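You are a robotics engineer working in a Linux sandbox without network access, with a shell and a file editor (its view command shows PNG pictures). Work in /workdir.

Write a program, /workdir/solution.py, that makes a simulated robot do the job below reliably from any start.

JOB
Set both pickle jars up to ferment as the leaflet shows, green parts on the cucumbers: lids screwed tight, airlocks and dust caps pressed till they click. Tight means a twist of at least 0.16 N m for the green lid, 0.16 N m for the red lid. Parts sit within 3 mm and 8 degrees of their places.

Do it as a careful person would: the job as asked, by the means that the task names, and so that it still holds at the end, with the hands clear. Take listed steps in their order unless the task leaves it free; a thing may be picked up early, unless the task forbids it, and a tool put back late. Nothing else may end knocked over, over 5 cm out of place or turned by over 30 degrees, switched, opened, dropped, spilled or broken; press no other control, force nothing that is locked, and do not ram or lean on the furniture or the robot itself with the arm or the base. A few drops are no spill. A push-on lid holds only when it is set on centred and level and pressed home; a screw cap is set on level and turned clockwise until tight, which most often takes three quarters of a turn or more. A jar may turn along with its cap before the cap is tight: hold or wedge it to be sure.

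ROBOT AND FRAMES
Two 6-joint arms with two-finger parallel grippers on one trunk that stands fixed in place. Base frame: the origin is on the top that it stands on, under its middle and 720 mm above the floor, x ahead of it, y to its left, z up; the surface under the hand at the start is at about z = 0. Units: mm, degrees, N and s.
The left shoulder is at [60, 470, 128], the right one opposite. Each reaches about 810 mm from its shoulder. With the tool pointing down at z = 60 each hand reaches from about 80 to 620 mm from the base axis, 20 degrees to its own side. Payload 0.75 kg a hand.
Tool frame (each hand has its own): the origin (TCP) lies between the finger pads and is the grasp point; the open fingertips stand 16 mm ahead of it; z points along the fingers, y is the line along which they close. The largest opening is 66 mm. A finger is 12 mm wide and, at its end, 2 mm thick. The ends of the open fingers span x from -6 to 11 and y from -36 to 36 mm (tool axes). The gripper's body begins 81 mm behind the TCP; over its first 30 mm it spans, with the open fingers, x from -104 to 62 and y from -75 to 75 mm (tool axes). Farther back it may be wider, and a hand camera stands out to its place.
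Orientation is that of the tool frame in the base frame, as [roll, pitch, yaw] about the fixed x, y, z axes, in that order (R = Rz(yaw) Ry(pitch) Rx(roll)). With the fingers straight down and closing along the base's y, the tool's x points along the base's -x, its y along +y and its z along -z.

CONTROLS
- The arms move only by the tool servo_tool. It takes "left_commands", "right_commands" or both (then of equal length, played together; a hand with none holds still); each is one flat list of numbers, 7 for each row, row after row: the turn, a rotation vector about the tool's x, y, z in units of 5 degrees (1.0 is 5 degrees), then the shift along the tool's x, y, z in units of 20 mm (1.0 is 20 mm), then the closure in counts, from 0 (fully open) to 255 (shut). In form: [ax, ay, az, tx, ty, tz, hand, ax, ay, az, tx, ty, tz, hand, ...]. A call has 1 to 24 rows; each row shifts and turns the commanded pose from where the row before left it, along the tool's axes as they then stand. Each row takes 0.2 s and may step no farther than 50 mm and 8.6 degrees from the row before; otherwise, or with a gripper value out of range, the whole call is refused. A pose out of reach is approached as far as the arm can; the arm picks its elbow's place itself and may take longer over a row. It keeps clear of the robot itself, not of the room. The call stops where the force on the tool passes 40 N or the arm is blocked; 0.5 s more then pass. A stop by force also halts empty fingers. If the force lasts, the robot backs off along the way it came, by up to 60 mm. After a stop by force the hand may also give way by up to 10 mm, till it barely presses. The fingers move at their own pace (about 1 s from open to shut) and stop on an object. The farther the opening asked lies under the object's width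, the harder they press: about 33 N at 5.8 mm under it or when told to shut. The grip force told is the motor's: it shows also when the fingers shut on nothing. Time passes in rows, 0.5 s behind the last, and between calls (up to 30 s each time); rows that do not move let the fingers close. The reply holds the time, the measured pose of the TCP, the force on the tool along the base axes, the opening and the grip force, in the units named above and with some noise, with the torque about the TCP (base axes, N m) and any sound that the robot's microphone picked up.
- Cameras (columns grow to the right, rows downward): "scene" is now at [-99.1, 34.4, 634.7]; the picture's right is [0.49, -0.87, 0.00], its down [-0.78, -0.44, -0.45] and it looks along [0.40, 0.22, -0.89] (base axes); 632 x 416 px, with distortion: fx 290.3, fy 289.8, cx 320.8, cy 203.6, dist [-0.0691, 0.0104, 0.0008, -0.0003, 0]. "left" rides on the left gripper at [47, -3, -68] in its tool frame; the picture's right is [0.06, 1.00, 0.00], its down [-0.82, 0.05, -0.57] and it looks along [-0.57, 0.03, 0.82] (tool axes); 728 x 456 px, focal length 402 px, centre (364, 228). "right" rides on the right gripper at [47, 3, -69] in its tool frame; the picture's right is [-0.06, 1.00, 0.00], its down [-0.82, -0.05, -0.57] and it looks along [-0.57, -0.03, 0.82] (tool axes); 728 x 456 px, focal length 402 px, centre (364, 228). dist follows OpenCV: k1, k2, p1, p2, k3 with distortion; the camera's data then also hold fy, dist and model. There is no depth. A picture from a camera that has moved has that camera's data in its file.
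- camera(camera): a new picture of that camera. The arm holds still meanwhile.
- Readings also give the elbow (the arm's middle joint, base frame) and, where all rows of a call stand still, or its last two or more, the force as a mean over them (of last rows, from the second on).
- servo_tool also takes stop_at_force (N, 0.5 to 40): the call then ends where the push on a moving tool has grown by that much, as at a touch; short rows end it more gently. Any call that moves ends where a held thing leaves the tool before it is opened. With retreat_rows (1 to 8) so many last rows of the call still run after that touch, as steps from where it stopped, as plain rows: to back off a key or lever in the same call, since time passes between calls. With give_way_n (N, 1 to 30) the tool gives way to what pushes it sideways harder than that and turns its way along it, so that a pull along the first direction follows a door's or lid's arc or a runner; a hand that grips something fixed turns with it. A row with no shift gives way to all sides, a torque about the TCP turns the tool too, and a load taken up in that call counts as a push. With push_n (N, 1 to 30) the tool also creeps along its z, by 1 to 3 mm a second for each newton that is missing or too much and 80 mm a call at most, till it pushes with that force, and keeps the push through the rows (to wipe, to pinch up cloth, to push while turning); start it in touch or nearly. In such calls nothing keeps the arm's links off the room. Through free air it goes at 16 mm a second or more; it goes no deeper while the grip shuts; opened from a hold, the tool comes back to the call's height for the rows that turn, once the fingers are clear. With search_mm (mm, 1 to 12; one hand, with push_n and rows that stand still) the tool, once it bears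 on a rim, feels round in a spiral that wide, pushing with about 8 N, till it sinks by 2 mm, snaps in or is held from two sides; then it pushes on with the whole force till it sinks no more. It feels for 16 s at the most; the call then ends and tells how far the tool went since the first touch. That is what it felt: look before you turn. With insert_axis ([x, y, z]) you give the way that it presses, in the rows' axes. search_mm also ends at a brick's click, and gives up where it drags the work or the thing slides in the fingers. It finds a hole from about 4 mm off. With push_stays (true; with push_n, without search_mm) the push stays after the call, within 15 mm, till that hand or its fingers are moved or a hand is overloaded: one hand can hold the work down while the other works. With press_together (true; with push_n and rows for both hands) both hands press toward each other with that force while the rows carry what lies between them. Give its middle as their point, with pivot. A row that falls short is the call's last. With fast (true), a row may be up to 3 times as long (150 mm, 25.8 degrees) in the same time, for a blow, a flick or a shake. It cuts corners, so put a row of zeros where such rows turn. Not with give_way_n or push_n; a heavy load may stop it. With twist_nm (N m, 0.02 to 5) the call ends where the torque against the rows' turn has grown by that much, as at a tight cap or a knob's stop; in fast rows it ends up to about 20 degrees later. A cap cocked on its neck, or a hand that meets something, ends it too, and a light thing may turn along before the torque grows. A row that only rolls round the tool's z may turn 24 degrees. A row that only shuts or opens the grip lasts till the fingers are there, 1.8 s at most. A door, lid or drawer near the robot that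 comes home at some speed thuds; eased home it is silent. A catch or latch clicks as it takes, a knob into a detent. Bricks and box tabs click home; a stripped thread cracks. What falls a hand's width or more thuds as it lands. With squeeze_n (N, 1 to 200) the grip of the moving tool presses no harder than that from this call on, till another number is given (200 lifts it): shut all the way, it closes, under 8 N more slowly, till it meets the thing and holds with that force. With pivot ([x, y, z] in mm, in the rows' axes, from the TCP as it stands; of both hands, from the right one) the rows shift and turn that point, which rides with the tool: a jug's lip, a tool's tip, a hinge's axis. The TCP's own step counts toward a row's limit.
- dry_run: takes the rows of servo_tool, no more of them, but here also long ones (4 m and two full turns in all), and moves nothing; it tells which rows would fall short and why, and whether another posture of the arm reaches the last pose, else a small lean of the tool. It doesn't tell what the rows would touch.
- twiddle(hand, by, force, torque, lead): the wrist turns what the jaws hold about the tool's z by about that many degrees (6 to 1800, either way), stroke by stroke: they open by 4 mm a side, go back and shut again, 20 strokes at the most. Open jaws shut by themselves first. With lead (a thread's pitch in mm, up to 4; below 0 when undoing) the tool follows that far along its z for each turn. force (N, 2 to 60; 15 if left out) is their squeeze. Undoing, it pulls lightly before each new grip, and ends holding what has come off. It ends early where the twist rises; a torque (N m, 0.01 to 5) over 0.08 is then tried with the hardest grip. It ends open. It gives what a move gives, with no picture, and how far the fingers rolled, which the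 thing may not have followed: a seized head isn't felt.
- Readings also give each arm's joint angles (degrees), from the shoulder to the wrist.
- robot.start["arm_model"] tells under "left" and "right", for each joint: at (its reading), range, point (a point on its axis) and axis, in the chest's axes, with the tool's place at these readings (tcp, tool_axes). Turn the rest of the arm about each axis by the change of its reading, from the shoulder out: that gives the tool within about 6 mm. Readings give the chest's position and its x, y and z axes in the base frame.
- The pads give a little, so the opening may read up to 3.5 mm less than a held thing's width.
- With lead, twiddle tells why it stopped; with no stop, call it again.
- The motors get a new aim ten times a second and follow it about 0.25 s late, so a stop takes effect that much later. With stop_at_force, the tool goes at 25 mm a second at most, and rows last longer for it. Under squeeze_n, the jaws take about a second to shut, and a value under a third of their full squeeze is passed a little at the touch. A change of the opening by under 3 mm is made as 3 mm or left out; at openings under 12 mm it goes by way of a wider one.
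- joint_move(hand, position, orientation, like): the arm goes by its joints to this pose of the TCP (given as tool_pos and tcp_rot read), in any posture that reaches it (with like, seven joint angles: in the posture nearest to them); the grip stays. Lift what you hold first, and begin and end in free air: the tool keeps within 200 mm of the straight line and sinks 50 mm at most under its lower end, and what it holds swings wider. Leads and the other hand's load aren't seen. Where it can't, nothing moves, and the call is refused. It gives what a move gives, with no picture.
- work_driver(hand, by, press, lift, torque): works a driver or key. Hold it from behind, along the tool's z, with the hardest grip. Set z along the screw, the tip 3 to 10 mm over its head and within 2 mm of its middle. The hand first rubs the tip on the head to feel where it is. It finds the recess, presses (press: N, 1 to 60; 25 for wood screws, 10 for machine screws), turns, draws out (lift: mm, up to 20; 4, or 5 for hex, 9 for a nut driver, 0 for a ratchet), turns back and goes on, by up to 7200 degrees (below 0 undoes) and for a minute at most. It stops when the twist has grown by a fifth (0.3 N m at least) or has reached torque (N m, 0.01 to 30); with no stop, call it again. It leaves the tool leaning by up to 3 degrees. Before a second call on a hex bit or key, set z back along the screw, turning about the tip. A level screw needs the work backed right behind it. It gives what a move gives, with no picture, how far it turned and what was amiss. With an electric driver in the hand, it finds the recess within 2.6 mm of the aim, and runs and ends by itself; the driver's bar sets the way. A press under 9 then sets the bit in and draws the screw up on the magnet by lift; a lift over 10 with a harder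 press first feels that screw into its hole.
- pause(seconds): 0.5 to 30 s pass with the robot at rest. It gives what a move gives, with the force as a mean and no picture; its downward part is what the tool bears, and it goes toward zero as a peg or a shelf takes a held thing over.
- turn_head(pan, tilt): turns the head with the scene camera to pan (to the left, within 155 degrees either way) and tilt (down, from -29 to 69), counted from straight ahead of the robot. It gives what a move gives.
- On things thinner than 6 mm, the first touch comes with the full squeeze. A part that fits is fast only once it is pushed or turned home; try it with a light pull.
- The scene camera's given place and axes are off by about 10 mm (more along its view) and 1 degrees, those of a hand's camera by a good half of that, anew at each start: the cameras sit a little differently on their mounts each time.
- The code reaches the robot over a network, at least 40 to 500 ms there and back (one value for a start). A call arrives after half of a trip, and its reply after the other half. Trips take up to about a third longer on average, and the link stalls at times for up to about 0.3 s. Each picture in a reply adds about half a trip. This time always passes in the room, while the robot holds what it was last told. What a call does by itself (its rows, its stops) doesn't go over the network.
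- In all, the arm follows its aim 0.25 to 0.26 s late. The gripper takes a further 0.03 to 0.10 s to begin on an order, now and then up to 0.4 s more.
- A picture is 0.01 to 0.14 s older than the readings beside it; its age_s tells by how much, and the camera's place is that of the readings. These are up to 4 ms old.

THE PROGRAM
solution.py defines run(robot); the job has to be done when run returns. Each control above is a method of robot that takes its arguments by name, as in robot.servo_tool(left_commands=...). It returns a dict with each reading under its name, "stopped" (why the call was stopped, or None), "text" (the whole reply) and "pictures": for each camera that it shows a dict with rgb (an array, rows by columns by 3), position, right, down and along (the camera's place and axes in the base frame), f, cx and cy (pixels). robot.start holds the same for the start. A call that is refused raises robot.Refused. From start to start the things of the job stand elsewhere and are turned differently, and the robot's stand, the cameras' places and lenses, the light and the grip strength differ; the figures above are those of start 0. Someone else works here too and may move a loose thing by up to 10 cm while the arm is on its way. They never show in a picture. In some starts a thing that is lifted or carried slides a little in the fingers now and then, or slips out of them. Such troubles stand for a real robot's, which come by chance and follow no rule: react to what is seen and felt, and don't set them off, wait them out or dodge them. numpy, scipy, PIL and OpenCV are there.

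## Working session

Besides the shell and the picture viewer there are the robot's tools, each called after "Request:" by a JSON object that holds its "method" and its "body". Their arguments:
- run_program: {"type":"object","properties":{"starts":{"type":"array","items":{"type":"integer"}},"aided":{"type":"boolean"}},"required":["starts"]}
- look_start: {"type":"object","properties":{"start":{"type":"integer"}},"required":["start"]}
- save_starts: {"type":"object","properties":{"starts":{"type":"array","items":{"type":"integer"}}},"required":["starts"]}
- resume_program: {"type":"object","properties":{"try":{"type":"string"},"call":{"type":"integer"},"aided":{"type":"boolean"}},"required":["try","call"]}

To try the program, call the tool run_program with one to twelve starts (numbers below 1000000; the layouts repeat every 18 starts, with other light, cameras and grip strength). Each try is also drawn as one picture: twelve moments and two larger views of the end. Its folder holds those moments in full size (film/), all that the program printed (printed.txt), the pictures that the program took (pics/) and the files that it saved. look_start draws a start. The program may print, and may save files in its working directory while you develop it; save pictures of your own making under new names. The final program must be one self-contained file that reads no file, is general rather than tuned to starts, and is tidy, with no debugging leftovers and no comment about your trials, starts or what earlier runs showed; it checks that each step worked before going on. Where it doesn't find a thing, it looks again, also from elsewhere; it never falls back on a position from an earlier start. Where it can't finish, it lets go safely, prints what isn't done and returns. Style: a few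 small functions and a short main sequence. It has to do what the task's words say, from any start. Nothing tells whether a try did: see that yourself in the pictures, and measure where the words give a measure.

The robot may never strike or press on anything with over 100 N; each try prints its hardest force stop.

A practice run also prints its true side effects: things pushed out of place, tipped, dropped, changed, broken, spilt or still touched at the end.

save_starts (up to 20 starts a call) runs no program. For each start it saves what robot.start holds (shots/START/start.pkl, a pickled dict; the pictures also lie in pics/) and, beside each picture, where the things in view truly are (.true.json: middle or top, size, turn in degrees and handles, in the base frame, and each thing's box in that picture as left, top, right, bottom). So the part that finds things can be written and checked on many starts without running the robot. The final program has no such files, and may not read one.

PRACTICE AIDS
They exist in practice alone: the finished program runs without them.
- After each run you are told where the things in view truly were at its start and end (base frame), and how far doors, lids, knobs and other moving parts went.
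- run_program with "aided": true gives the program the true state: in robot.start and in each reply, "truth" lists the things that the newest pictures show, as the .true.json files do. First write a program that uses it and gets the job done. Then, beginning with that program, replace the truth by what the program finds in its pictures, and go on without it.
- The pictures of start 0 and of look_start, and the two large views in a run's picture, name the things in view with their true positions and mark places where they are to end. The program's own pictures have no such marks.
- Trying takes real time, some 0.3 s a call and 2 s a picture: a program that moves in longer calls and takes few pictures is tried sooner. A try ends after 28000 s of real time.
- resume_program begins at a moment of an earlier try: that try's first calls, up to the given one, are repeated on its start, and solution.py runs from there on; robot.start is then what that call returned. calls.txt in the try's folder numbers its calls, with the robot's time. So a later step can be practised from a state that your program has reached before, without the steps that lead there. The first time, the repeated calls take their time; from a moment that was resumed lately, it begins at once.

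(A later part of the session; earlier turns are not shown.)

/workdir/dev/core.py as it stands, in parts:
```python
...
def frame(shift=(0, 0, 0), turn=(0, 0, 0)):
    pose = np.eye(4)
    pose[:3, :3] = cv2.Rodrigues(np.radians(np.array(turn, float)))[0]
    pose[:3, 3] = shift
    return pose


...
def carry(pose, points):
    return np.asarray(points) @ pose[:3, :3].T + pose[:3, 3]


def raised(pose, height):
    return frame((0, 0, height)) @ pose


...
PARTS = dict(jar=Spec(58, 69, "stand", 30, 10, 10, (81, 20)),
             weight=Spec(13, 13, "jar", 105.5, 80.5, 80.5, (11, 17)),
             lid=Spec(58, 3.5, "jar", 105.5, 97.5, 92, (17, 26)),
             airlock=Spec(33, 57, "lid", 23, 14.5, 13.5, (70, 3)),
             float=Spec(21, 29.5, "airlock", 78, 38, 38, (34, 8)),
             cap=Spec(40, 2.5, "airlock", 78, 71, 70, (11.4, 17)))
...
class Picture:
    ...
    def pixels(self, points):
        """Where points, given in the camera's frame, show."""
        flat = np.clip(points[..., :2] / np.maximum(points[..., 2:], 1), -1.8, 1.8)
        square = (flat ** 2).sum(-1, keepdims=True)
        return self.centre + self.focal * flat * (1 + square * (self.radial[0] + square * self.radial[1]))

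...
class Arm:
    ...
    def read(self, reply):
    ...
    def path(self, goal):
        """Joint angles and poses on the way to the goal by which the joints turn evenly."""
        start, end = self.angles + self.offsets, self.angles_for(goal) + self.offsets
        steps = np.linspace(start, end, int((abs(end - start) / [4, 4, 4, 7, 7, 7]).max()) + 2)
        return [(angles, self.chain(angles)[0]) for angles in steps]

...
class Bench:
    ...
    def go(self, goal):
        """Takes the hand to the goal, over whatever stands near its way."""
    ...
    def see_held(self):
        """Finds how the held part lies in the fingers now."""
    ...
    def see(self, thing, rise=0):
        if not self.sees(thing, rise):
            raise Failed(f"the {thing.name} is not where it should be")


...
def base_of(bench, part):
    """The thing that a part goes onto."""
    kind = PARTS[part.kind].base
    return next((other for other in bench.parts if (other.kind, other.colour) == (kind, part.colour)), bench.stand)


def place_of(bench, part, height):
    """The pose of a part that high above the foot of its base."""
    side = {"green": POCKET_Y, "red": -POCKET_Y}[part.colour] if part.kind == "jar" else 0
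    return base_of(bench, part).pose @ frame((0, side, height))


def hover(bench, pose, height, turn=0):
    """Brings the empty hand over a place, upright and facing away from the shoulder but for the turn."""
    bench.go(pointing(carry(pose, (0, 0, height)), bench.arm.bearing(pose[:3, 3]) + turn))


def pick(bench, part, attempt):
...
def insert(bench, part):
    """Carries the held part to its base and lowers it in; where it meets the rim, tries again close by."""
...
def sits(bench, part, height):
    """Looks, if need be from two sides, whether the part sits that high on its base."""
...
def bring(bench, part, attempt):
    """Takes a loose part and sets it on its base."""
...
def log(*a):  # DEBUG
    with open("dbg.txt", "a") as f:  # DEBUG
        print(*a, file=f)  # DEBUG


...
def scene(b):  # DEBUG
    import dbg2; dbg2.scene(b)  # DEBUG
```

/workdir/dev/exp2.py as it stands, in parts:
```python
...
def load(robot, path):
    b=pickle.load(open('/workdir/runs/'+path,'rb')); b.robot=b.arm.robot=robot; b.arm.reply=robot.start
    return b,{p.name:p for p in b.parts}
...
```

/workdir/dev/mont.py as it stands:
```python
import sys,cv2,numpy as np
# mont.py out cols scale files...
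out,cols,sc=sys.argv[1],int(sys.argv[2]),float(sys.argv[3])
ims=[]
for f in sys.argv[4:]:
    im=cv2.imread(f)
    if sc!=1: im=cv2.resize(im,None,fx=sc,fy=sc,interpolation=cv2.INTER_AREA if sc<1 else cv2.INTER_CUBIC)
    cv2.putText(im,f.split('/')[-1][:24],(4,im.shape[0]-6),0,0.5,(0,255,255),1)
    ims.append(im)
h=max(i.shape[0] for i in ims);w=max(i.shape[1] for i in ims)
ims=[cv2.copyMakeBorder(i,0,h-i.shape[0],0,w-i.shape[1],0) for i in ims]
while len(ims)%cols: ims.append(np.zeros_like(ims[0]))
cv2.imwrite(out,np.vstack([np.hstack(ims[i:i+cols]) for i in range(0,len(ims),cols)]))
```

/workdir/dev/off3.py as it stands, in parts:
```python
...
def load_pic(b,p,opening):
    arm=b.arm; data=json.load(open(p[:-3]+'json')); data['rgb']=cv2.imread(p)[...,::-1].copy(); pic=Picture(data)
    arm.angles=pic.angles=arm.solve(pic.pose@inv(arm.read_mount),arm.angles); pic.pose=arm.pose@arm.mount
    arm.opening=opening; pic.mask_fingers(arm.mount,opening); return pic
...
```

View /tmp/m.png

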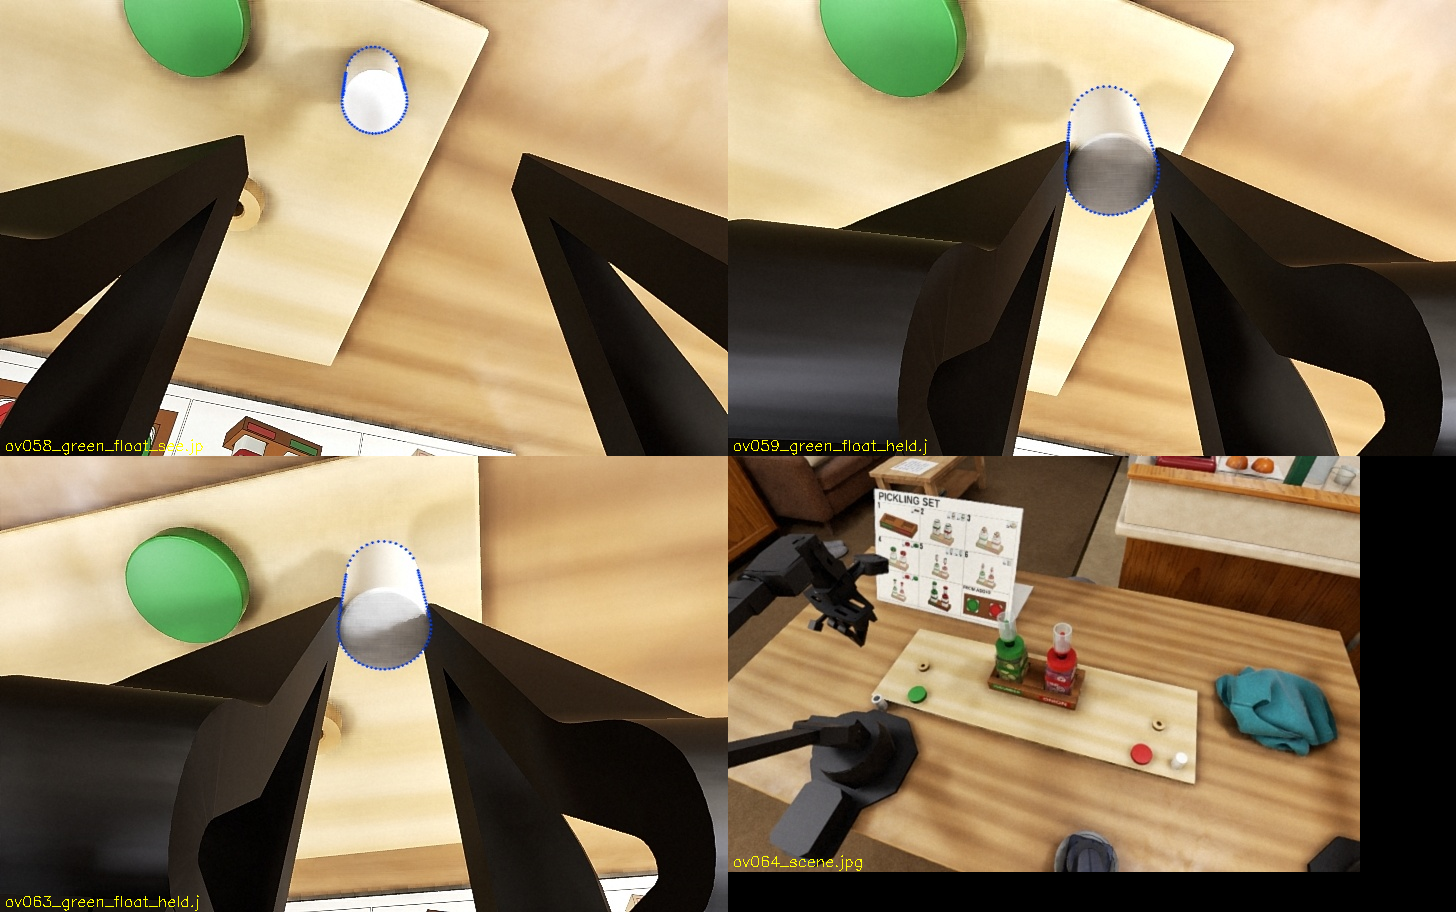

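```bash
cd /workdir; awk '/=== STEP green weight/,/=== STEP red weight/' runs/025_start131/dbg.txt | cut -c1-200; awk '/=== STEP red float/,/=== STEP green cap/' runs/025_start105/dbg.txt | cut -c1-200; python dev/mont.py /tmp/m.png 2 1 runs/025_start131/*green_weight_held* $(ls runs/025_start105/*red_float_held* | head -2) runs/025_start132/*red_float_held*  runs/025_start132/*red_float_see.jpg 2>&1 | tail -1; grep -n "71[345]\.\|72[0-9]\.\|73[0-3]\." runs/025_start134/calls.txt | tr '\n' ';'
```

```text
=== STEP green weight time 225.2
   measure green jar [ 0.79 -0.98 -0.43 -0.    0.   -1.19] [0.82]
   AT green jar [328.24 241.76  22.02] 0.82
PICK green weight tool [  0.   0. 165.] room 10.0
   measure green weight [-0.36 -1.96  0.63 -0.    0.    0.2 ] [0.8]
   AT green weight [221.52 255.22  12.48] 0.8
   settle 1 [-1.08  0.4  -0.62  0.32 -0.07  0.35]
   settle 1 [-0.13 -0.08  0.91 -0.06  0.03 -0.13]
  gripped 12.2 33.5 [-0.1  0.2 -1.1  0.1 -0.   0.1]
   measure green weight [ 0.29 -0.    0.41 -0.05  0.16 -0.  ] [0.92]
   measure green weight [ 0.29 -0.    0.41 -0.05  0.16 -0.  ] [0.92]
   in hand [ 3.09  0.09 26.78] [  0.2  -0.2 -57.3] 12.2
   measure green weight [-1.2   0.68 -1.71 -0.09 -0.23 -0.01] [0.45]
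   measure green weight [-0.13  0.12 -9.01  0.65  0.36 -0.  ] [0.91]
   in hand [ 3.26  0.12 35.79] [ -0.6  -0.4 -57.3] 12.2
   around [('stand', 0.6), ('jar', 0.62)]
   settle 3 [ 0.19 -0.12  0.28 -0.23 -0.18  0.04]
     h 30.1 [-1.2  0.1 29.3] 0.54
     h 28.3 [-0.6  0.6 29.4] -0.15
     h 26.4 [ 0.6  0.2 26.5] 1.51
     h 24.6 [-1.7  0.9 23.9] 1.21
     h 22.7 [-0.2 -1.3 22.7] -0.09
     h 20.9 [-0.4  0.9 18.6] 1.04
     h 19.0 [-0.8  0.5 17.9] -0.92
     h 17.1 [ 0.7 -1.1 17.5] -0.64
     h 15.3 [-0.7  0.9 15.2] 0.83
     h 13.4 [-0.9 -0.3 12.7] 1.22
     h 11.6 [-0.8 -0.4 12.2] 1.43
     h 9.7 [-0.9 -0.3 10.2] 1.52
     h 7.9 [-0.7 -0.5  7.3] 1.19
     h 6.0 [-0.3 -0.6  6.8] 1.49
     h 4.1 [-0.7  0.   3.9] 1.6
     h 2.3 [0.2 1.1 2.3] -1.06
     h 0.4 [-0.2 -0.6  0.7] 1.83
     h -1.4 [-0.  -0.8  0.1] 6.5
   measure green weight [ 0.37 -0.47  0.16  0.   -0.   -0.09] [0.71]
   AT green weight [328.61 241.3  102.69] 0.71
  SEAT green weight [ 0.4 -0.5  0.2  0.  -0.  -0.1]
    TRUTH [('jar', [331.0, 240.0, 75.0], -90.0, 0), ('weight', [331.0, 240.0, 114.0], 54.0, 0)]
=== STEP red weight time 290.7
=== STEP red float time 955.3
   measure red airlock [ 0.05  0.12 -0.08  0.    0.    0.01] [0.88]
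   AT red airlock [333.52 138.85 127.15] 0.88
PICK red float tool [-11. -14. -74.] room 39.0
   measure red float [ 0.   -0.36  0.26  0.   -0.    0.04] [0.67]
   AT red float [ 225.88 -128.27   12.02] 0.67
   settle 2 [ 0.28  0.66 -0.23  0.08 -0.1  -0.02]
   settle 0 [ 0.37 -0.11  0.57  0.27 -0.06  0.01]
  gripped 20.4 27.0 [ 0.7  1.2  0.6  0.2 -0.2  0.1]
   measure red float [ 0.2  -2.23 -0.    0.    0.    0.  ] [0.55]
   measure red float [-0.22 -0.03  2.49  5.66  1.73  0.02] [0.66]
   in hand [ 9.75 -1.33 42.02] [-22.2   0.5 -52.8] 21.3
   measure red float [ 0.05 -0.03 -0.    0.   -0.    0.01] [0.63]
   measure red float [-0.55  0.4   2.37 -8.05 -4.2  -0.15] [0.91]
   in hand [ 9.45 -1.53 39.58] [-13.6   1.7 -55.6] 20.4
   measure red airlock [-0.69  0.63 -0.   -0.    0.    0.03] [0.89]
   around [('stand', 0.0), ('airlock', 0.9)]
   settle 5 [ 0.16  0.29  0.28 -0.01 -0.03  0.17]
     h 45.2 [-0.1 -0.2 46.1] 2.14
     h 43.3 [-0.3  0.1 42.5] 1.78
     h 41.5 [-0.7  0.4 41.3] 2.2
     h 39.6 [-0.6  0.1 39.2] 2.0
     h 37.8 [ 0.2  0.3 36.9] 1.88
     h 35.9 [ 0.4  0.2 35.1] 2.24
     h 34.1 [-1.4 -0.1 32.8] 1.61
     h 32.2 [-0.3  0.6 31.5] 1.77
     h 30.4 [ 0.1  0.8 31. ] 1.74
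     h 28.5 [ 0.3  0.5 28.4] 1.81
     h 26.7 [-0.3  0.2 25.7] 1.88
     h 24.9 [ 0.2  0.  23.9] 1.46
     h 23.0 [ 0.3 -0.4 21.7] 1.77
     h 21.2 [ 0.8  0.1 21.5] 1.15
     h 19.3 [ 0.2  0.9 19.8] 1.76
     h 17.5 [-0.4 -0.2 18.3] 2.03
   measure red float [ 0.03  0.01  0.   -0.    0.    0.01] [0.89]
   measure red float [ 0.22 -0.3  -1.21  1.86  2.46  0.12] [1.]
   in hand [ 9.37 -1.56 40.84] [-16.5   2.6 -54.8] 20.4
   measure red airlock [ 0.49 -0.97  0.    0.    0.    0.05] [0.86]
   around [('stand', 0.2), ('airlock', 0.84)]
   settle 7 [-0.01  0.15 -0.86  0.07  0.02 -0.17]
   measure red float [ 0.69 -0.33 -0.69 -0.    0.    0.03] [1.]
   AT red float [334.01 138.18 164.46] 1.0
  SEAT red float [ 0.7 -0.3 -0.7 -0.   0.   0. ]
    TRUTH [('jar', [332.0, 131.0, 75.0], -93.0, 0), ('weight', [332.0, 132.0, 114.0], 16.0, 0), ('float', [332.0, 131.0, 182.0], -68.0, 0), ('lid', [332.0, 131.0, 126.0], -172.0, 0), ('airlock', [332.
=== STEP green cap time 1024.7
577:577 713.8 s servo_tool;578:578 714.6 s servo_tool;579:579 714.7 s camera;583:583 721.5 s servo_tool;584:584 722.9 s servo_tool;585:585 722.9 s camera;586:586 724.3 s servo_tool;587:587 725.3 s servo_tool;588:588 726.1 s servo_tool;589:589 727.7 s servo_tool;590:590 729.1 s servo_tool;591:591 729.2 s camera;592:592 731.0 s servo_tool;593:593 731.8 s joint_move;594:594 731.8 s camera;595:595 732.6 s servo_tool;596:596 733.8 s servo_tool;
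```

```bash
cd /workdir; cat dev/exp2.py; cat dev/off2.py; cat dev/off3.py; cat /tmp/sv.py; sed -n 570,580p runs/025_start134/calls.txt; ls runs/025_start134/pics | head -8; ls runs/025_start134/pics | wc -l
```

```text
import pickle, dbg2
from core import *
def load(robot, path):
    b=pickle.load(open('/workdir/runs/'+path,'rb')); b.robot=b.arm.robot=robot; b.arm.reply=robot.start
    return b,{p.name:p for p in b.parts}
def hook(arm, goal, tip, depth, tilt=10):
    for back, height, t in ((2, 5.5, 1), (2, 3, 1), (2, 0.5, 1), (0.5, -1, 1), (-1, -2, 0.8), (-1, -3, 0.4), (0, -4, 0)):
        pose=raised(goal, depth + height) @ frame(tip) @ frame((back,0,0), (0, -tilt*t, 0)) @ frame(-tip)
        if height>5: arm.settle(pose,0.8,tip)
        else: arm.move(pose, 4, rest=2)
        log("     k", height, gap(arm.pose @ frame(tip), goal @ frame(tip))[:3].round(1), arm.push, arm.reply['left_ft_force'][:2])
def capexp(robot):
    b,P=load(robot,'020_start1/state_green_cap.pkl'); arm=b.arm
    part=P['green cap']; spec=PARTS['cap']; base=base_of(b,part)
    hover(b, place_of(b, part, spec.entry), 55); b.see(base,1.5)
    pick(b,part,0)
    seat, depth = place_of(b, part, spec.seat), spec.entry - spec.seat
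    tool=pointing((0,0,0),arm.bearing(seat[:3,3])); seat=frame(seat[:3,3],(0,0,turn_of(tool@b.in_hand)[2]))
    b.go(raised(seat @ inv(b.in_hand), depth + 16))
    save(b,'hover')
    for dx,dy in [(0,0),(1.2,0),(-1.2,0),(0,1.2),(0,-1.2),(1.2,1.2),(-1.2,-1.2),(-1.2,1.2),(1.2,-1.2),(0,2.2),(0,0)]:
        pic=b.see_held(); tip=b.in_hand[:3,3]
        old=base.pose; b.measure(base,[pic],shifts(2,0.5),(2,2,0.01,0.01,0.01,0.01)); new=base.pose; base.pose=old
        goal=frame(gap(new,old)[:3])@seat@inv(b.in_hand)@frame((dx,dy,0))
        log('TRIAL',dx,dy)
        hook(arm,goal,tip,depth)
        met=lower(arm,goal,tip,depth-4,-7)
        log('RESULT',dx,dy,met)
        arm.move(raised(goal, depth + 14), 4)
def capexp2(robot):
    b,P=load(robot,'020_start1/state_green_cap.pkl'); arm=b.arm
    part=P['green cap']; spec=PARTS['cap']; base=base_of(b,part)
    hover(b, place_of(b, part, spec.entry), 55); b.see(base,1.5)
    pick(b,part,0)
    seat, depth = place_of(b, part, spec.seat), spec.entry - spec.seat
    tool=pointing((0,0,0),arm.bearing(seat[:3,3])); seat=frame(seat[:3,3],(0,0,turn_of(tool@b.in_hand)[2]))
    b.go(raised(seat @ inv(b.in_hand), depth + 16))
    for tilt in (7,0,10):
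      for dx,dy in [(0,0),(0.8,0),(1.6,0),(0.8,1),(0.8,-1),(0,1),(0,-1),(-0.8,0)] if tilt else [(0,0)]*4:
        pic=b.see_held(); tip=b.in_hand[:3,3]
        old=base.pose; b.measure(base,[pic],shifts(3,0.5),(2,2,0.01,0.01,0.01,0.01)); new=base.pose; base.pose=old
        level=frame(gap(new,old)[:3])@seat@inv(b.in_hand)
        goal=level@frame(tip)@frame((dx,dy,0),(0,-tilt,0))@frame(-tip)
        log('TRIAL',tilt,dx,dy)
        arm.settle(raised(goal,depth+7),0.6,tip)
        met=lower(arm,goal,tip,depth+7,-7)
        log('RESULT',tilt,dx,dy,round(met,1),'at',(inv(level@frame(tip))@arm.pose@frame(tip))[:2,3].round(1))
        arm.move(raised(level, depth + 14), 4)
import sys,glob,json,re,pickle,cv2,numpy as np
sys.path.insert(0,'/workdir/dev')
import core
from core import *
np.set_printoptions(suppress=True, linewidth=200, precision=2)
core.log=lambda *a:None
def held_views(d):
    """(bench, name, picture, first in-hand pose, logged in-hand) for each held picture, matched by image similarity"""
    b=pickle.load(open(d+'/state_green_jar.pkl','rb')); arm=b.arm
    ov=[f for f in sorted(glob.glob(d+'/ov*')) if f.endswith('_held.jpg')]
    pics=sorted(glob.glob(d+'/pics/*_left.png'),key=lambda f:int(f.split('/')[-1].split('_')[0]))
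    small=np.array([cv2.resize(cv2.imread(p),(91,57),interpolation=cv2.INTER_AREA).astype(float) for p in pics])
    L=[l for l in open(d+'/dbg.txt') if l.startswith('   in hand')]
    assert len(L)==len(ov),(len(L),len(ov))
    last=None; k0=0
    for f,l in zip(ov,L):
        s=cv2.resize(cv2.imread(f),(91,57),interpolation=cv2.INTER_AREA).astype(float)
        k=k0+np.median(abs(small[k0:]-s).reshape(len(small)-k0,-1),axis=1).argmin(); p=pics[k]
        data=json.load(open(p[:-3]+'json')); data['rgb']=cv2.imread(p)[...,::-1].copy(); pic=Picture(data)
        arm.angles=arm.solve(pic.pose@inv(arm.read_mount),arm.angles); pic.pose=arm.pose@arm.mount
        w=f.split('/')[-1][6:-4].split('_'); v=[np.array(m.split(),float) for m in re.findall(r'\[(.*?)\]',l)]
        arm.opening=float(l.split()[-1]); pic.mask_fingers(arm.mount, arm.opening)
        z=v[1]/norm(v[1]); 
        yield b,w[0],w[1],pic,v[0],z,f
"""all 'see'/'held' pictures of a run, with priors from the log"""
import sys,glob,json,re,pickle,cv2,numpy as np
sys.path.insert(0,'/workdir/dev')
import core
from core import *
np.set_printoptions(suppress=True, linewidth=200, precision=2)
core.log=lambda *a:None; core.show=lambda *a:None
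def load_pic(b,p,opening):
    arm=b.arm; data=json.load(open(p[:-3]+'json')); data['rgb']=cv2.imread(p)[...,::-1].copy(); pic=Picture(data)
    arm.angles=pic.angles=arm.solve(pic.pose@inv(arm.read_mount),arm.angles); pic.pose=arm.pose@arm.mount
    arm.opening=opening; pic.mask_fingers(arm.mount,opening); return pic
def sees(d,want=lambda c,k:True):
    b=pickle.load(open(d+'/state_green_jar.pkl','rb'))
    ov=[f for f in sorted(glob.glob(d+'/ov*')) if f.endswith('_see.jpg')]
    pics=sorted(glob.glob(d+'/pics/*_left.png'),key=lambda f:int(f.split('/')[-1].split('_')[0]))
    small=np.array([cv2.resize(cv2.imread(p),(91,57),interpolation=cv2.INTER_AREA).astype(float) for p in pics])
    A=open(d+'/dbg.txt').readlines(); L=[(A[i-1],l) for i,l in enumerate(A) if l.startswith('   AT ')]
    assert len(L)==len(ov),(len(L),len(ov))
    k0=0
    for f,(m,l) in zip(ov,L):
        w=f.split('/')[-1][6:-4].split('_'); c,k=(w[0],w[1]) if len(w)==3 else ('',w[0])
        s=cv2.resize(cv2.imread(f),(91,57),interpolation=cv2.INTER_AREA).astype(float)
        k0=k0+np.median(abs(small[k0:]-s).reshape(len(small)-k0,-1),axis=1).argmin()
        if not want(c,k): continue
        vec=lambda t:np.array(re.findall(r'\[(.*?)\]',t)[0].split(),float)
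        b.held=None
        yield b,c,k,load_pic(b,pics[k0],66),vec(l)-vec(m)[:3],vec(l),float(l.split()[-1])
import sys; sys.path.insert(0,'/workdir/dev')
from off3 import *
import collections
T=collections.defaultdict(list)
core.log=lambda *a:T[a[1].split()[-1]].append(a[-2]*a[-1]) if a[0]=='FOUND' else None
for d in sorted(glob.glob('/workdir/runs/02[34]_*'))[int(sys.argv[1])::2]:
    b=pickle.load(open(d+'/state_green_jar.pkl','rb')); old={p.name:p.pose for p in b.parts}
    pics=sorted(glob.glob(d+'/pics/*_left.png'),key=lambda f:int(f.split('/')[-1].split('_')[0]))
    pics=[p for p in pics if '/000_' not in p][1:11]
    ok=b.find_parts([load_pic(b,p,66) for p in pics])
    print(d[-3:],ok,max(norm(p.pose[:3,3]-old[p.name][:3,3]) for p in b.parts if p.pose is not None).round(1),end='; ')
print({k:np.round(min(v),2) for k,v in T.items()})
570 705.8 s servo_tool
571 707.8 s servo_tool
572 708.6 s joint_move
573 709.9 s servo_tool
574 711.9 s servo_tool
575 712.7 s servo_tool
576 712.8 s camera
577 713.8 s servo_tool
578 714.6 s servo_tool
579 714.7 s camera
580 716.7 s servo_tool
000_left.json
000_left.png
000_right.json
000_right.png
000_scene.json
000_scene.png
005_left.json
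005_left.png
222
```

```bash
cd /workdir; cat > dev/exp3.py <<'E'
import pickle, dbg2, core
from core import *
from exp2 import load
def deep(robot):
    b,P=load(robot,'025_start134/state_green_float.pkl'); arm=b.arm
    PARTS['float']=PARTS['float']._replace(grip=19)
    part=P['green float']; spec=PARTS['float']
    try:
        hover(b, place_of(b, part, spec.entry), 55); b.see(base_of(b,part),1.5)
        pick(b,part,0); home=arm.pose
        for k in range(3):
            b.go(raised(home,150)); b.see_held()
            b.go(raised(frame((60,-100,0))@home,190)); b.see_held()
            b.go(home); b.see_held()
    except Failed as e:
        log('FAILED',e); scene(b)
E
cat > solution.py <<'E'
import sys; sys.path.insert(0,'/workdir/dev')
from exp3 import deep as run
E
```

```text
(no output)
```

Request:
{"method": "resume_program", "body": {"try": "025_start134", "call": 579, "aided": true}}

```text
start 134: the program ran to its end; ended at 779 s after 41 calls; force stops 0; side effects: pj float green is still touched; picture: runs/026_start134/film.png
truly, at the start (base frame, mm): cucumber jar middle [320.0, 365.0, 65.0], turned -90.0 degrees; pickle weight middle [225.0, 255.0, 24.0], turned -90.0 degrees; airlock float middle [220.0, 503.0, 29.0], turned -90.0 degrees; onion jar middle [320.0, 5.0, 65.0], turned -90.0 degrees; pickle weight middle [225.0, 115.0, 24.0], turned -90.0 degrees; airlock float middle [220.0, -133.0, 29.0], turned -90.0 degrees; green lid middle [226.0, 345.0, 24.0], turned -90.0 degrees; green airlock middle [295.0, 460.0, 51.0], turned -90.0 degrees; green dust cap middle [220.0, 433.0, 18.0], turned -90.0 degrees; red lid middle [226.0, 25.0, 24.0], turned -90.0 degrees; red airlock middle [295.0, -90.0, 51.0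], turned -90.0 degrees; red dust cap middle [220.0, -63.0, 18.0], turned -90.0 degrees; teal gym shorts middle [409.0, -324.0, 34.0], its own corners (two of the hem, then the upper outer ends) [[363.0, -314.0, 1.0], [372.0, -443.0, 1.0], [476.0, -442.0, 5.0], [502.0, -294.0, 2.0]], the middle of its top edge [429.0, -400.0, 1.0], 18% lying open; jar stand middle [330.0, 185.0, 27.0], turned -90.0 degrees; pickling leaflet middle [576.0, 518.0, 133.0], turned -92.0 degrees; pickling board middle [300.0, 185.0, 11.0], turned -90.0 degrees
truly, at the end (base frame, mm): cucumber jar middle [328.0, 241.0, 75.0], turned -93.0 degrees; airlock float middle [219.0, 504.0, 54.0], turned -90.0 degrees; onion jar middle [328.0, 131.0, 75.0], turned -93.0 degrees; airlock float middle [220.0, -133.0, 29.0], turned -90.0 degrees; green lid middle [328.0, 241.0, 126.0], turned 111.0 degrees; green airlock middle [328.0, 241.0, 166.0], turned -131.0 degrees; green dust cap middle [220.0, 433.0, 18.0], turned -90.0 degrees; red lid middle [328.0, 131.0, 126.0], turned 163.0 degrees; red airlock middle [328.0, 131.0, 166.0], turned -81.0 degrees; red dust cap middle [220.0, -63.0, 18.0], turned -90.0 degrees; teal gym shorts middle [409.0, -324.0, 34.0], its own corners (two of the hem, then the upper outer ends) [[363.0, -314.0, 1.0], [372.0, -443.0, 1.0], [476.0, -442.0, 5.0], [502.0, -294.0, 2.0]], the middle of its top edge [429.0, -400.0, 1.0], 18% lying open; pickling board middle [300.0, 185.0, 11.0], turned -90.0 degrees; jar stand middle [328.0, 186.0, 27.0], turned -90.0 degrees; pickling leaflet middle [576.0, 518.0, 133.0], turned -92.0 degrees
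```

```bash
cd /workdir; cut -c1-200 runs/026_start134/dbg.txt; cat solution.py
```

```text
   measure green airlock [-0.36 -0.05  0.26  0.    0.   -0.11] [0.93]
   AT green airlock [332.51 241.19 127.41] 0.93
PICK green float tool [ 0.  0. 15.] room 15.0
   measure green float [ 0.   -0.18 -0.05  0.    0.   -0.02] [1.]
   AT green float [222.86 504.65  11.59] 1.0
   settle 1 [-0.66  0.04 -0.28 -0.07 -0.34  0.13]
   settle 3 [0.22 0.38 0.71 0.01 0.1  0.04]
  gripped 20.0 31.5 [ 1.5 -0.8  0.7  0.1 -0.2  0.1]
   measure green float [ 1.2  -0.44 -0.    0.    0.    0.03] [0.57]
   measure green float [ 0.89 -0.59 -1.08 -0.69  2.72 -0.  ] [0.98]
   in hand [ 3.32  0.31 36.06] [ -3.    0.  -57.2] 20.0
   measure green float [-1.63 -1.04  0.09 -0.   -0.   -0.02] [0.5]
   measure green float [-0.16 -0.31 -0.53  0.71 -2.9  -0.01] [0.98]
   in hand [ 3.55  0.06 36.59] [ -0.    0.1 -57.3] 20.0
   measure green float [ 0.02 -0.01  0.    0.    0.    0.01] [1.]
   measure green float [-0.04 -0.02  0.18  0.16 -0.04 -0.  ] [1.]
   in hand [ 3.53  0.04 36.59] [ -0.    0.1 -57.3] 20.0
   measure green float [-0.01  0.01  0.   -0.    0.    0.  ] [1.]
   measure green float [-0.03 -0.01  0.07  0.01 -0.03 -0.  ] [1.]
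   in hand [ 3.54  0.05 36.59] [ -0.    0.1 -57.3] 20.0
   measure green float [-0.01  0.    0.   -0.    0.    0.  ] [0.98]
   measure green float [-0.03 -0.02  0.1  -0.   -0.09 -0.  ] [0.98]
   in hand [ 3.55  0.05 36.59] [ -0.    0.1 -57.3] 20.0
   measure green float [ 0.02 -0.01 -0.    0.    0.    0.01] [1.]
   measure green float [-0.03 -0.02  0.17  0.15 -0.03 -0.  ] [1.]
   in hand [ 3.53  0.04 36.59] [ -0.    0.1 -57.3] 20.0
   measure green float [-0.01  0.01  0.    0.    0.    0.01] [1.]
   measure green float [-0.03 -0.    0.05  0.01 -0.   -0.  ] [1.]
   in hand [ 3.54  0.05 36.59] [ -0.    0.1 -57.3] 20.0
   measure green float [-0. -0.  0.  0.  0.  0.] [0.98]
   measure green float [-0.26 -0.17  1.59  0.63 -1.78  0.02] [1.]
   in hand [ 3.54  0.05 36.59] [ -0.    0.1 -57.3] 20.0
   measure green float [0.01 0.   0.   0.   0.   0.02] [1.]
   measure green float [-0.05 -0.    0.16  0.2  -0.02 -0.  ] [1.]
   in hand [ 3.52  0.05 36.59] [ -0.    0.1 -57.3] 20.0
   measure green float [-0.  0.  0.  0.  0.  0.] [1.]
   measure green float [-0.02 -0.01  0.03  0.   -0.01 -0.  ] [1.]
   in hand [ 3.53  0.05 36.59] [ -0.    0.1 -57.3] 20.0
import sys; sys.path.insert(0,'/workdir/dev')
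from exp3 import deep as run
```

```bash
cd /workdir; cat > dev/exp3.py <<'E'
import pickle, dbg2, core
from core import *
from exp2 import load
def deep(robot):
    b,P=load(robot,'025_start134/state_green_float.pkl'); arm=b.arm
    part=P['green float']; spec=PARTS['float']
    try:
        hover(b, place_of(b, part, spec.entry), 55); b.see(base_of(b,part),1.5)
        pick(b,part,0); home=arm.pose
        for k in range(3):
            b.go(raised(home,20)); b.see_held()
            b.go(home); b.see_held()
        b.go(raised(home,150)); b.see_held()
    except Failed as e:
        log('FAILED',e); scene(b)
E
```

```text
(no output)
```

Request:
{"method": "resume_program", "body": {"try": "025_start134", "call": 579, "aided": true}}

```text
start 134: the program ran to its end; ended at 755 s after 34 calls; force stops 0; side effects: pj float green is still touched; picture: runs/027_start134/film.png
truly, at the start (base frame, mm): cucumber jar middle [320.0, 365.0, 65.0], turned -90.0 degrees; pickle weight middle [225.0, 255.0, 24.0], turned -90.0 degrees; airlock float middle [220.0, 503.0, 29.0], turned -90.0 degrees; onion jar middle [320.0, 5.0, 65.0], turned -90.0 degrees; pickle weight middle [225.0, 115.0, 24.0], turned -90.0 degrees; airlock float middle [220.0, -133.0, 29.0], turned -90.0 degrees; green lid middle [226.0, 345.0, 24.0], turned -90.0 degrees; green airlock middle [295.0, 460.0, 51.0], turned -90.0 degrees; green dust cap middle [220.0, 433.0, 18.0], turned -90.0 degrees; red lid middle [226.0, 25.0, 24.0], turned -90.0 degrees; red airlock middle [295.0, -90.0, 51.0], turned -90.0 degrees; red dust cap middle [220.0, -63.0, 18.0], turned -90.0 degrees; teal gym shorts middle [409.0, -324.0, 34.0], its own corners (two of the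 hem, then the upper outer ends) [[363.0, -314.0, 1.0], [372.0, -443.0, 1.0], [476.0, -442.0, 5.0], [502.0, -294.0, 2.0]], the middle of its top edge [429.0, -400.0, 1.0], 18% lying open; jar stand middle [330.0, 185.0, 27.0], turned -90.0 degrees; pickling leaflet middle [576.0, 518.0, 133.0], turned -92.0 degrees; pickling board middle [300.0, 185.0, 11.0], turned -90.0 degrees
truly, at the end (base frame, mm): cucumber jar middle [328.0, 241.0, 75.0], turned -93.0 degrees; airlock float middle [219.0, 502.0, 208.0], turned -90.0 degrees; onion jar middle [328.0, 131.0, 75.0], turned -93.0 degrees; airlock float middle [220.0, -133.0, 29.0], turned -90.0 degrees; green lid middle [328.0, 241.0, 126.0], turned 111.0 degrees; green airlock middle [328.0, 241.0, 166.0], turned -131.0 degrees; green dust cap middle [220.0, 433.0, 18.0], turned -90.0 degrees; red lid middle [328.0, 131.0, 126.0], turned 163.0 degrees; red airlock middle [328.0, 131.0, 166.0], turned -81.0 degrees; red dust cap middle [220.0, -63.0, 18.0], turned -90.0 degrees; teal gym shorts middle [409.0, -324.0, 34.0], its own corners (two of the hem, then the upper outer ends) [[363.0, -314.0, 1.0], [372.0, -443.0, 1.0], [476.0, -442.0, 5.0], [502.0, -294.0, 2.0]], the middle of its top edge [429.0, -400.0, 1.0], 18% lying open; pickling leaflet middle [576.0, 518.0, 133.0], turned -92.0 degrees; jar stand middle [328.0, 186.0, 27.0], turned -90.0 degrees; pickling board middle [300.0, 185.0, 11.0], turned -90.0 degrees
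```

```bash
cd /workdir; grep -v "^right_\|^chest\|^head\|^left joints" runs/027_start134/dbg.txt | cut -c1-200
```

```text
   measure green airlock [ 0.08  0.24  0.48  0.    0.   -0.01] [0.91]
   AT green airlock [332.95 241.49 127.63] 0.91
PICK green float tool [ 0.  0. 15.] room 18.0
   measure green float [-0.6  -0.41 -0.17  0.    0.   -0.03] [1.]
   AT green float [222.25 504.43  11.47] 1.0
   settle 1 [-0.49  0.98  0.2   0.12 -0.28 -0.08]
   settle 2 [-0.05 -0.36  0.44  0.03  0.    0.03]
  gripped 20.4 30.6 [ 0.9  0.9  0.5  0.1 -0.1 -0. ]
   measure green float [ 1.3   0.17 -0.01 -0.    0.    0.  ] [0.59]
   measure green float [ 0.84 -0.14  1.96 -1.4  -0.72  0.03] [1.]
   in hand [ 3.05 -1.02 43.29] [  0.3   1.6 -57.3] 20.4
   measure green float [ 0.01 -0.    0.   -0.   -0.   -0.01] [1.]
   measure green float [ 0.08 -0.02 -0.24 -0.33 -0.01 -0.  ] [1.]
   in hand [ 3.05 -1.03 43.29] [  0.3   1.6 -57.3] 20.4
   measure green float [ 0.    0.   -0.   -0.   -0.   -0.01] [0.98]
   measure green float [ 0.17  0.08 -1.45 -1.    1.41  0.11] [1.]
   in hand [ 3.05 -1.03 43.29] [  0.3   1.6 -57.3] 20.4
   measure green float [ 0.    0.   -0.    0.   -0.   -0.01] [1.]
   measure green float [ 0.1  -0.01 -0.28 -0.34  0.02 -0.01] [1.]
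   in hand [ 3.04 -1.02 43.29] [  0.3   1.6 -57.3] 20.4
   measure green float [ 0.    0.   -0.   -0.   -0.   -0.01] [0.98]
   measure green float [ 0.09 -0.02 -0.29 -0.36  0.02 -0.  ] [1.]
   in hand [ 3.04 -1.02 43.29] [  0.3   1.6 -57.3] 20.4
   measure green float [-0.   -0.   -0.   -0.   -0.   -0.02] [1.]
   measure green float [ 0.09 -0.01 -0.25 -0.29 -0.03 -0.  ] [1.]
   in hand [ 3.04 -1.03 43.29] [  0.3   1.6 -57.3] 20.4
   measure green float [ 0.01  0.01 -0.    0.   -0.   -0.01] [0.98]
   measure green float [ 0.11  0.   -0.32 -0.35  0.02 -0.01] [1.]
   in hand [ 3.03 -1.02 43.29] [  0.3   1.6 -57.3] 20.4
   measure green float [-0.02 -0.01  0.   -0.   -0.   -0.02] [1.]
   measure green float [ 0.07 -0.02 -0.29 -0.34  0.01 -0.  ] [1.]
   in hand [ 3.05 -1.02 43.29] [  0.3   1.6 -57.3] 20.4
```

```bash
cd /workdir; cat > dev/exp3.py <<'E'
import pickle, dbg2, core
from core import *
from exp2 import load
def deep(robot):
    b,P=load(robot,'025_start134/state_green_float.pkl'); arm=b.arm
    part=P['green float']; spec=PARTS['float']
    try:
        bring(b,part,0)
        sits(b,part,spec.seat)
    except Failed as e:
        log('FAILED',e); scene(b)
E

```

```text
(no output)
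```

Request:
{"method": "resume_program", "body": {"try": "025_start134", "call": 579, "aided": true}}

```text
start 134: the program ran to its end; ended at 774 s after 48 calls; force stops 0; side effects: none; picture: runs/028_start134/film.png
truly, at the start (base frame, mm): cucumber jar middle [320.0, 365.0, 65.0], turned -90.0 degrees; pickle weight middle [225.0, 255.0, 24.0], turned -90.0 degrees; airlock float middle [220.0, 503.0, 29.0], turned -90.0 degrees; onion jar middle [320.0, 5.0, 65.0], turned -90.0 degrees; pickle weight middle [225.0, 115.0, 24.0], turned -90.0 degrees; airlock float middle [220.0, -133.0, 29.0], turned -90.0 degrees; green lid middle [226.0, 345.0, 24.0], turned -90.0 degrees; green airlock middle [295.0, 460.0, 51.0], turned -90.0 degrees; green dust cap middle [220.0, 433.0, 18.0], turned -90.0 degrees; red lid middle [226.0, 25.0, 24.0], turned -90.0 degrees; red airlock middle [295.0, -90.0, 51.0], turned -90.0 degrees; red dust cap middle [220.0, -63.0, 18.0], turned -90.0 degrees; teal gym shorts middle [409.0, -324.0, 34.0], its own corners (two of the hem, then the upper outer ends) [[363.0, -314.0, 1.0], [372.0, -443.0, 1.0], [476.0, -442.0, 5.0], [502.0, -294.0, 2.0]], the middle of its top edge [429.0, -400.0, 1.0], 18% lying open; jar stand middle [330.0, 185.0, 27.0], turned -90.0 degrees; pickling leaflet middle [576.0, 518.0, 133.0], turned -92.0 degrees; pickling board middle [300.0, 185.0, 11.0], turned -90.0 degrees
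truly, at the end (base frame, mm): cucumber jar middle [328.0, 241.0, 75.0], turned -93.0 degrees; airlock float middle [329.0, 240.0, 182.0], turned -140.0 degrees; onion jar middle [328.0, 131.0, 75.0], turned -93.0 degrees; airlock float middle [220.0, -133.0, 29.0], turned -90.0 degrees; green lid middle [328.0, 241.0, 126.0], turned 111.0 degrees; green airlock middle [328.0, 241.0, 166.0], turned -131.0 degrees; green dust cap middle [220.0, 433.0, 18.0], turned -90.0 degrees; red lid middle [328.0, 131.0, 126.0], turned 163.0 degrees; red airlock middle [328.0, 131.0, 166.0], turned -81.0 degrees; red dust cap middle [220.0, -63.0, 18.0], turned -90.0 degrees; teal gym shorts middle [409.0, -324.0, 34.0], its own corners (two of the hem, then the upper outer ends) [[363.0, -314.0, 1.0], [372.0, -443.0, 1.0], [476.0, -442.0, 5.0], [502.0, -294.0, 2.0]], the middle of its top edge [429.0, -400.0, 1.0], 18% lying open; jar stand middle [328.0, 186.0, 27.0], turned -90.0 degrees; pickling board middle [300.0, 185.0, 11.0], turned -90.0 degrees; pickling leaflet middle [576.0, 518.0, 133.0], turned -92.0 degrees
```

```bash
cd /workdir; grep -v "^right_\|^chest\|^head\|^left joints\|^     h " runs/028_start134/dbg.txt | cut -c1-200
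```

```text
   measure green airlock [ 0.07  0.25  0.49  0.    0.   -0.01] [0.92]
   AT green airlock [332.94 241.49 127.64] 0.92
PICK green float tool [ 0.  0. 15.] room 18.0
   measure green float [-0.64 -0.43 -0.17  0.    0.   -0.01] [1.]
   AT green float [222.22 504.41  11.47] 1.0
   settle 1 [-0.28  0.61 -0.1  -0.04 -0.44  0.24]
   settle 1 [ 0.44  0.44  0.94  0.07 -0.09  0.04]
  gripped 20.4 30.5 [-0.6 -0.4 -0.1 -0.   0.2 -0. ]
   measure green float [ 1.41  0.22 -0.   -0.    0.    0.  ] [0.75]
   measure green float [ 0.67 -0.64  1.36 -0.88 -0.2   0.01] [1.]
   in hand [ 1.46 -0.55 43.3 ] [  0.2   1.  -57.3] 20.4
   measure green float [-0.04  0.01 -0.   -0.    0.    0.02] [0.94]
   measure green float [-0.11 -0.    0.08 -0.13  0.23 -0.  ] [0.98]
   in hand [ 1.5  -0.56 43.3 ] [  0.2   1.  -57.3] 20.4
   measure green airlock [-0.02 -0.19  0.    0.    0.   -0.09] [0.91]
   around [('stand', 0.28), ('airlock', 0.92)]
   settle 2 [ 0.37  0.45  1.06  0.07 -0.24  0.06]
   measure green float [ 0.05 -0.04  0.    0.    0.    0.03] [1.]
   measure green float [-0.04 -0.02  0.22 -0.08 -0.03  0.  ] [1.]
   in hand [ 1.43 -0.56 43.3 ] [  0.2   1.  -57.3] 20.4
   measure green airlock [-0.04 -0.08  0.    0.    0.   -0.01] [0.89]
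   around [('stand', 0.27), ('airlock', 0.9)]
   settle 3 [-0.    0.34  0.06  0.01  0.04  0.14]
   measure green float [-0.28 -0.57 -0.93 -0.    0.    0.03] [1.]
   AT green float [332.6  240.64 164.71] 1.0
  SEAT green float [-0.3 -0.6 -0.9 -0.   0.   0. ]
    TRUTH [('jar', [328.0, 241.0, 75.0], -93.0, 0), ('float', [329.0, 240.0, 182.0], -140.0, 0), ('lid', [328.0, 241.0, 126.0], 111.0, 0), ('airlock', [328.0, 241.0, 166.0], -131.0, 0)]
```

```bash
cd /workdir; python - <<'E'
import glob,re,numpy as np,collections
np.set_printoptions(suppress=True,linewidth=200,precision=1)
D=collections.defaultdict(list)
for d in sorted(glob.glob('runs/02[345]_*')):
    A=open(d+'/dbg.txt').read().splitlines(); name=None
    for i,l in enumerate(A):
        if l.startswith('PICK'): name=' '.join(l.split()[1:3])
        if l.startswith('  gripped'):
            g=np.array(re.findall(r'\[(.*?)\]',l)[0].split(),float)[:3]; s=np.array(re.findall(r'\[(.*?)\]',A[i-1])[0].split(),float)[:3]
            D[name].append(g+s)
for k,v in D.items():
    v=np.array(v); print(k,len(v),'rms',np.sqrt((v**2).mean(0)),'z sorted',np.sort(v[:,2])[[0,1,-3,-2,-1]],'lat max',np.sort(np.hypot(v[:,0],v[:,1]))[-3:])
E
grep -h "gripped" runs/025_start13[26]/dbg.txt | cut -c1-60
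```

```text
green jar 31 rms [0.3 0.3 0.6] z sorted [-1.4 -1.4  0.5  0.5  0.7] lat max [0.7 0.8 0.9]
red jar 30 rms [0.5 0.5 0.6] z sorted [-0.7 -0.7  0.3  1.8  2. ] lat max [1.4 1.7 1.8]
green weight 49 rms [0.5 0.7 0.9] z sorted [-1.8 -1.7  0.5  0.5  0.6] lat max [1.6 1.8 2. ]
red weight 23 rms [0.7 0.9 0.7] z sorted [-1.6 -1.4  0.3  0.4  1.2] lat max [1.7 1.9 2.2]
green lid 22 rms [0.6 0.5 0.4] z sorted [-1.  -0.8  0.1  0.5  0.5] lat max [0.9 1.7 2.6]
red lid 19 rms [0.5 0.6 0.4] z sorted [-1.6 -0.7  0.1  0.3  0.4] lat max [1.3 1.4 2.1]
green airlock 22 rms [0.5 0.6 0.9] z sorted [-2.  -1.6  0.4  0.5  0.9] lat max [1.2 1.2 1.4]
red airlock 19 rms [0.7 1.2 1.5] z sorted [-5.2 -1.8  1.1  1.2  2.3] lat max [1.7 2.3 4.4]
green float 24 rms [0.8 0.3 0.8] z sorted [-1.6 -1.4  0.4  0.7  0.7] lat max [1.4 1.7 1.8]
red float 20 rms [1.  1.1 2. ] z sorted [-3.7 -3.   1.5  2.4  6.3] lat max [2.2 3.5 3.7]
green cap 22 rms [0.4 0.3 0.6] z sorted [-1.1 -0.9  0.5  0.5  1. ] lat max [0.7 0.8 1.1]
red cap 18 rms [0.6 1.1 1.6] z sorted [-4.2 -3.2  0.6  2.1  2.3] lat max [2.  2.2 3.3]
  gripped 57.5 32.7 [-0.3  0.4 -0.9 -0.1  0.  -0.1]
  gripped 57.5 32.7 [ 0.  -0.3  0.5 -0.1 -0.   0.5]
  gripped 12.4 33.3 [-0.1  0.7 -2.4 -0.1 -0.   0.6]
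  gripped 12.2 32.8 [ 0.   1.5 -0.5  0.3  0.1  0. ]
  gripped 57.0 33.0 [ 0.2  0.9 -0.1  0.4  0.1 -0.3]
  gripped 57.0 33.6 [-0.1  0.1  1.6  0.1 -0.   0.2]
  gripped 32.9 32.6 [ 0.3 -0.3 -1.2  0.  -0.  -0.2]
  gripped 32.9 32.8 [-1.1  1.   0.8  0.2  0.1  0.2]
  gripped 20.2 33.1 [ 1.  -0.5  0.5 -0.1 -0.1 -0.2]
  gripped 20.0 33.1 [-2.1 -2.2  4.1 -0.5  0.  -0.3]
  gripped 39.6 32.7 [ 0.2 -0.3 -1.4  0.1  0.2  0.2]
  gripped 57.6 32.6 [ 0.1  0.3 -1.   0.2  0.  -0.4]
  gripped 57.8 32.6 [0.5 0.9 1.3 0.  0.  0.1]
  gripped 12.3 33.2 [-0.3  0.2 -0.9  0.2  0.  -0.1]
  gripped 12.3 32.9 [-0.3  1.2 -1.   0.1  0.1  0.1]
  gripped 57.0 33.2 [-1.1 -0.5 -0.9 -0.1  0.2  0.1]
  gripped 57.1 32.9 [ 0.8 -0.2  1.4  0.2 -0.3  0.1]
  gripped 32.9 32.9 [-0.5  0.5  0.5  0.   0.2  0.2]
  gripped 32.9 33.5 [-0.6  0.   2.   0.   0.2 -0.1]
  gripped 20.2 33.3 [-0.  -0.2 -1.1 -0.2  0.5 -0.4]
  gripped 0.0 25.8 [-1.9 -2.4  7.5 -0.5 -0.2 -0.1]
  gripped 20.4 32.8 [ 0.6  1.  -1.3  0.2 -0.   0.3]
  gripped 39.4 33.0 [ 0.2  0.3 -0.9 -0.  -0.   0. ]
  gripped 39.4 33.0 [ 0.2  0.2  0.7 -0.1 -0.1 -0.1]
```

```bash
cd /workdir; cat > /tmp/crop.py <<'E'
import sys; sys.path.insert(0,'/workdir/dev')
from off3 import *
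def crops(d,t0,t1,pt,out,S=4,half=45,cols=5):
    b=pickle.load(open(d+'/state_green_jar.pkl','rb'))
    ims=[]
    for p in sorted(glob.glob(d+'/pics/*_left.png'),key=lambda f:int(f.split('/')[-1].split('_')[0])):
        n=int(p.split('/')[-1].split('_')[0])
        if not t0<=n<=t1: continue
        pic=load_pic(b,p,66); u=pic.pixels(carry(inv(pic.pose),np.array(pt,float)))
        if not(20<u[0]<708 and 20<u[1]<436): continue
        im=cv2.getRectSubPix(pic.rgb[...,::-1].copy(),(2*half,2*half),tuple(map(float,u))); im=cv2.resize(im,None,fx=S,fy=S,interpolation=cv2.INTER_CUBIC)
        cv2.putText(im,str(n),(5,20),0,0.6,(0,0,0),2); ims.append(im)
    return ims
A=crops('runs/025_start132',660,760,(303,-12,23),0,3,50)[:8]; B=crops('runs/025_start134',620,720,(180,506,20),0,3,50)[-7:]
ims=A+B
while len(ims)%5: ims.append(ims[0]*0)
cv2.imwrite('/tmp/m.png',np.vstack([np.hstack(ims[i:i+5]) for i in range(0,len(ims),5)]))
E
python /tmp/crop.py
```

```text
(no output)
```

View /tmp/m.png

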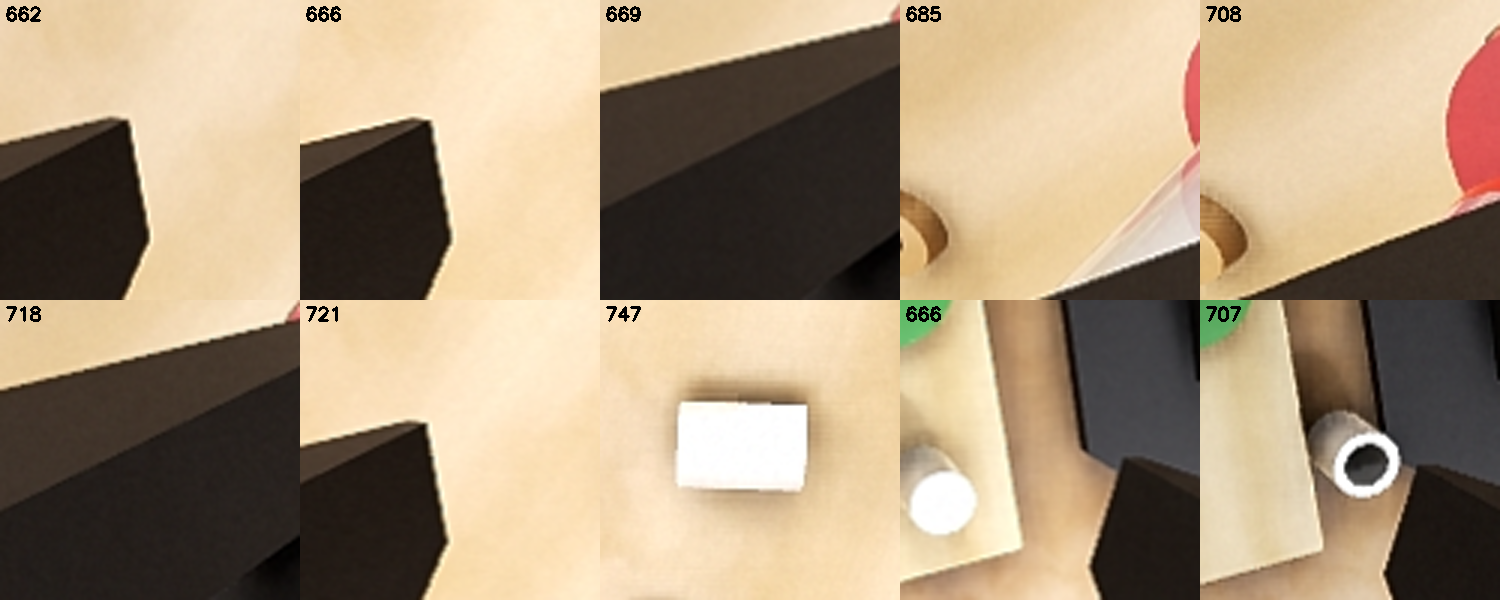

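```bash
cd /workdir; sed -i 's/^A=crops.*/A=crops("runs\/025_start132",740,800,(303,-12,23),0,3,50)[:10]; B=crops("runs\/025_start134",700,760,(180,506,20),0,3,50)[-5:]/' /tmp/crop.py; python /tmp/crop.py; python - <<'E'
import pickle,sys
sys.path.insert(0,'/workdir/dev')
import core
b=pickle.load(open('/workdir/runs/025_start132/state_green_jar.pkl','rb')); print(b.arm.limits, b.arm.points, b.arm.axes, b.arm.wrist)
E
```

```text
[[-175.  175.]
 [-104.   70.]
 [   2.  178.]
 [-175.  175.]
 [-105.  126.]
 [-175.  175.]] [[ 59.9 470.1  80.2]
 [ 59.9 470.1 128.2]
 [ 61.7 469.7 434.1]
 [256.3 427.1 451.9]
 [353.6 405.8 460.9]
 [352.1 406.3 356.1]] [[ 0.          0.         -1.        ]
 [ 0.21400704  0.97683212  0.        ]
 [ 0.21400704  0.97683212  0.        ]
 [-0.97293867  0.21310847 -0.08930355]
 [ 0.21379486  0.97687653  0.00199995]
 [ 0.0141998  -0.00519993  0.99988566]] [-1.24173273e-01  3.99513681e-02 -1.99722089e+02]
```

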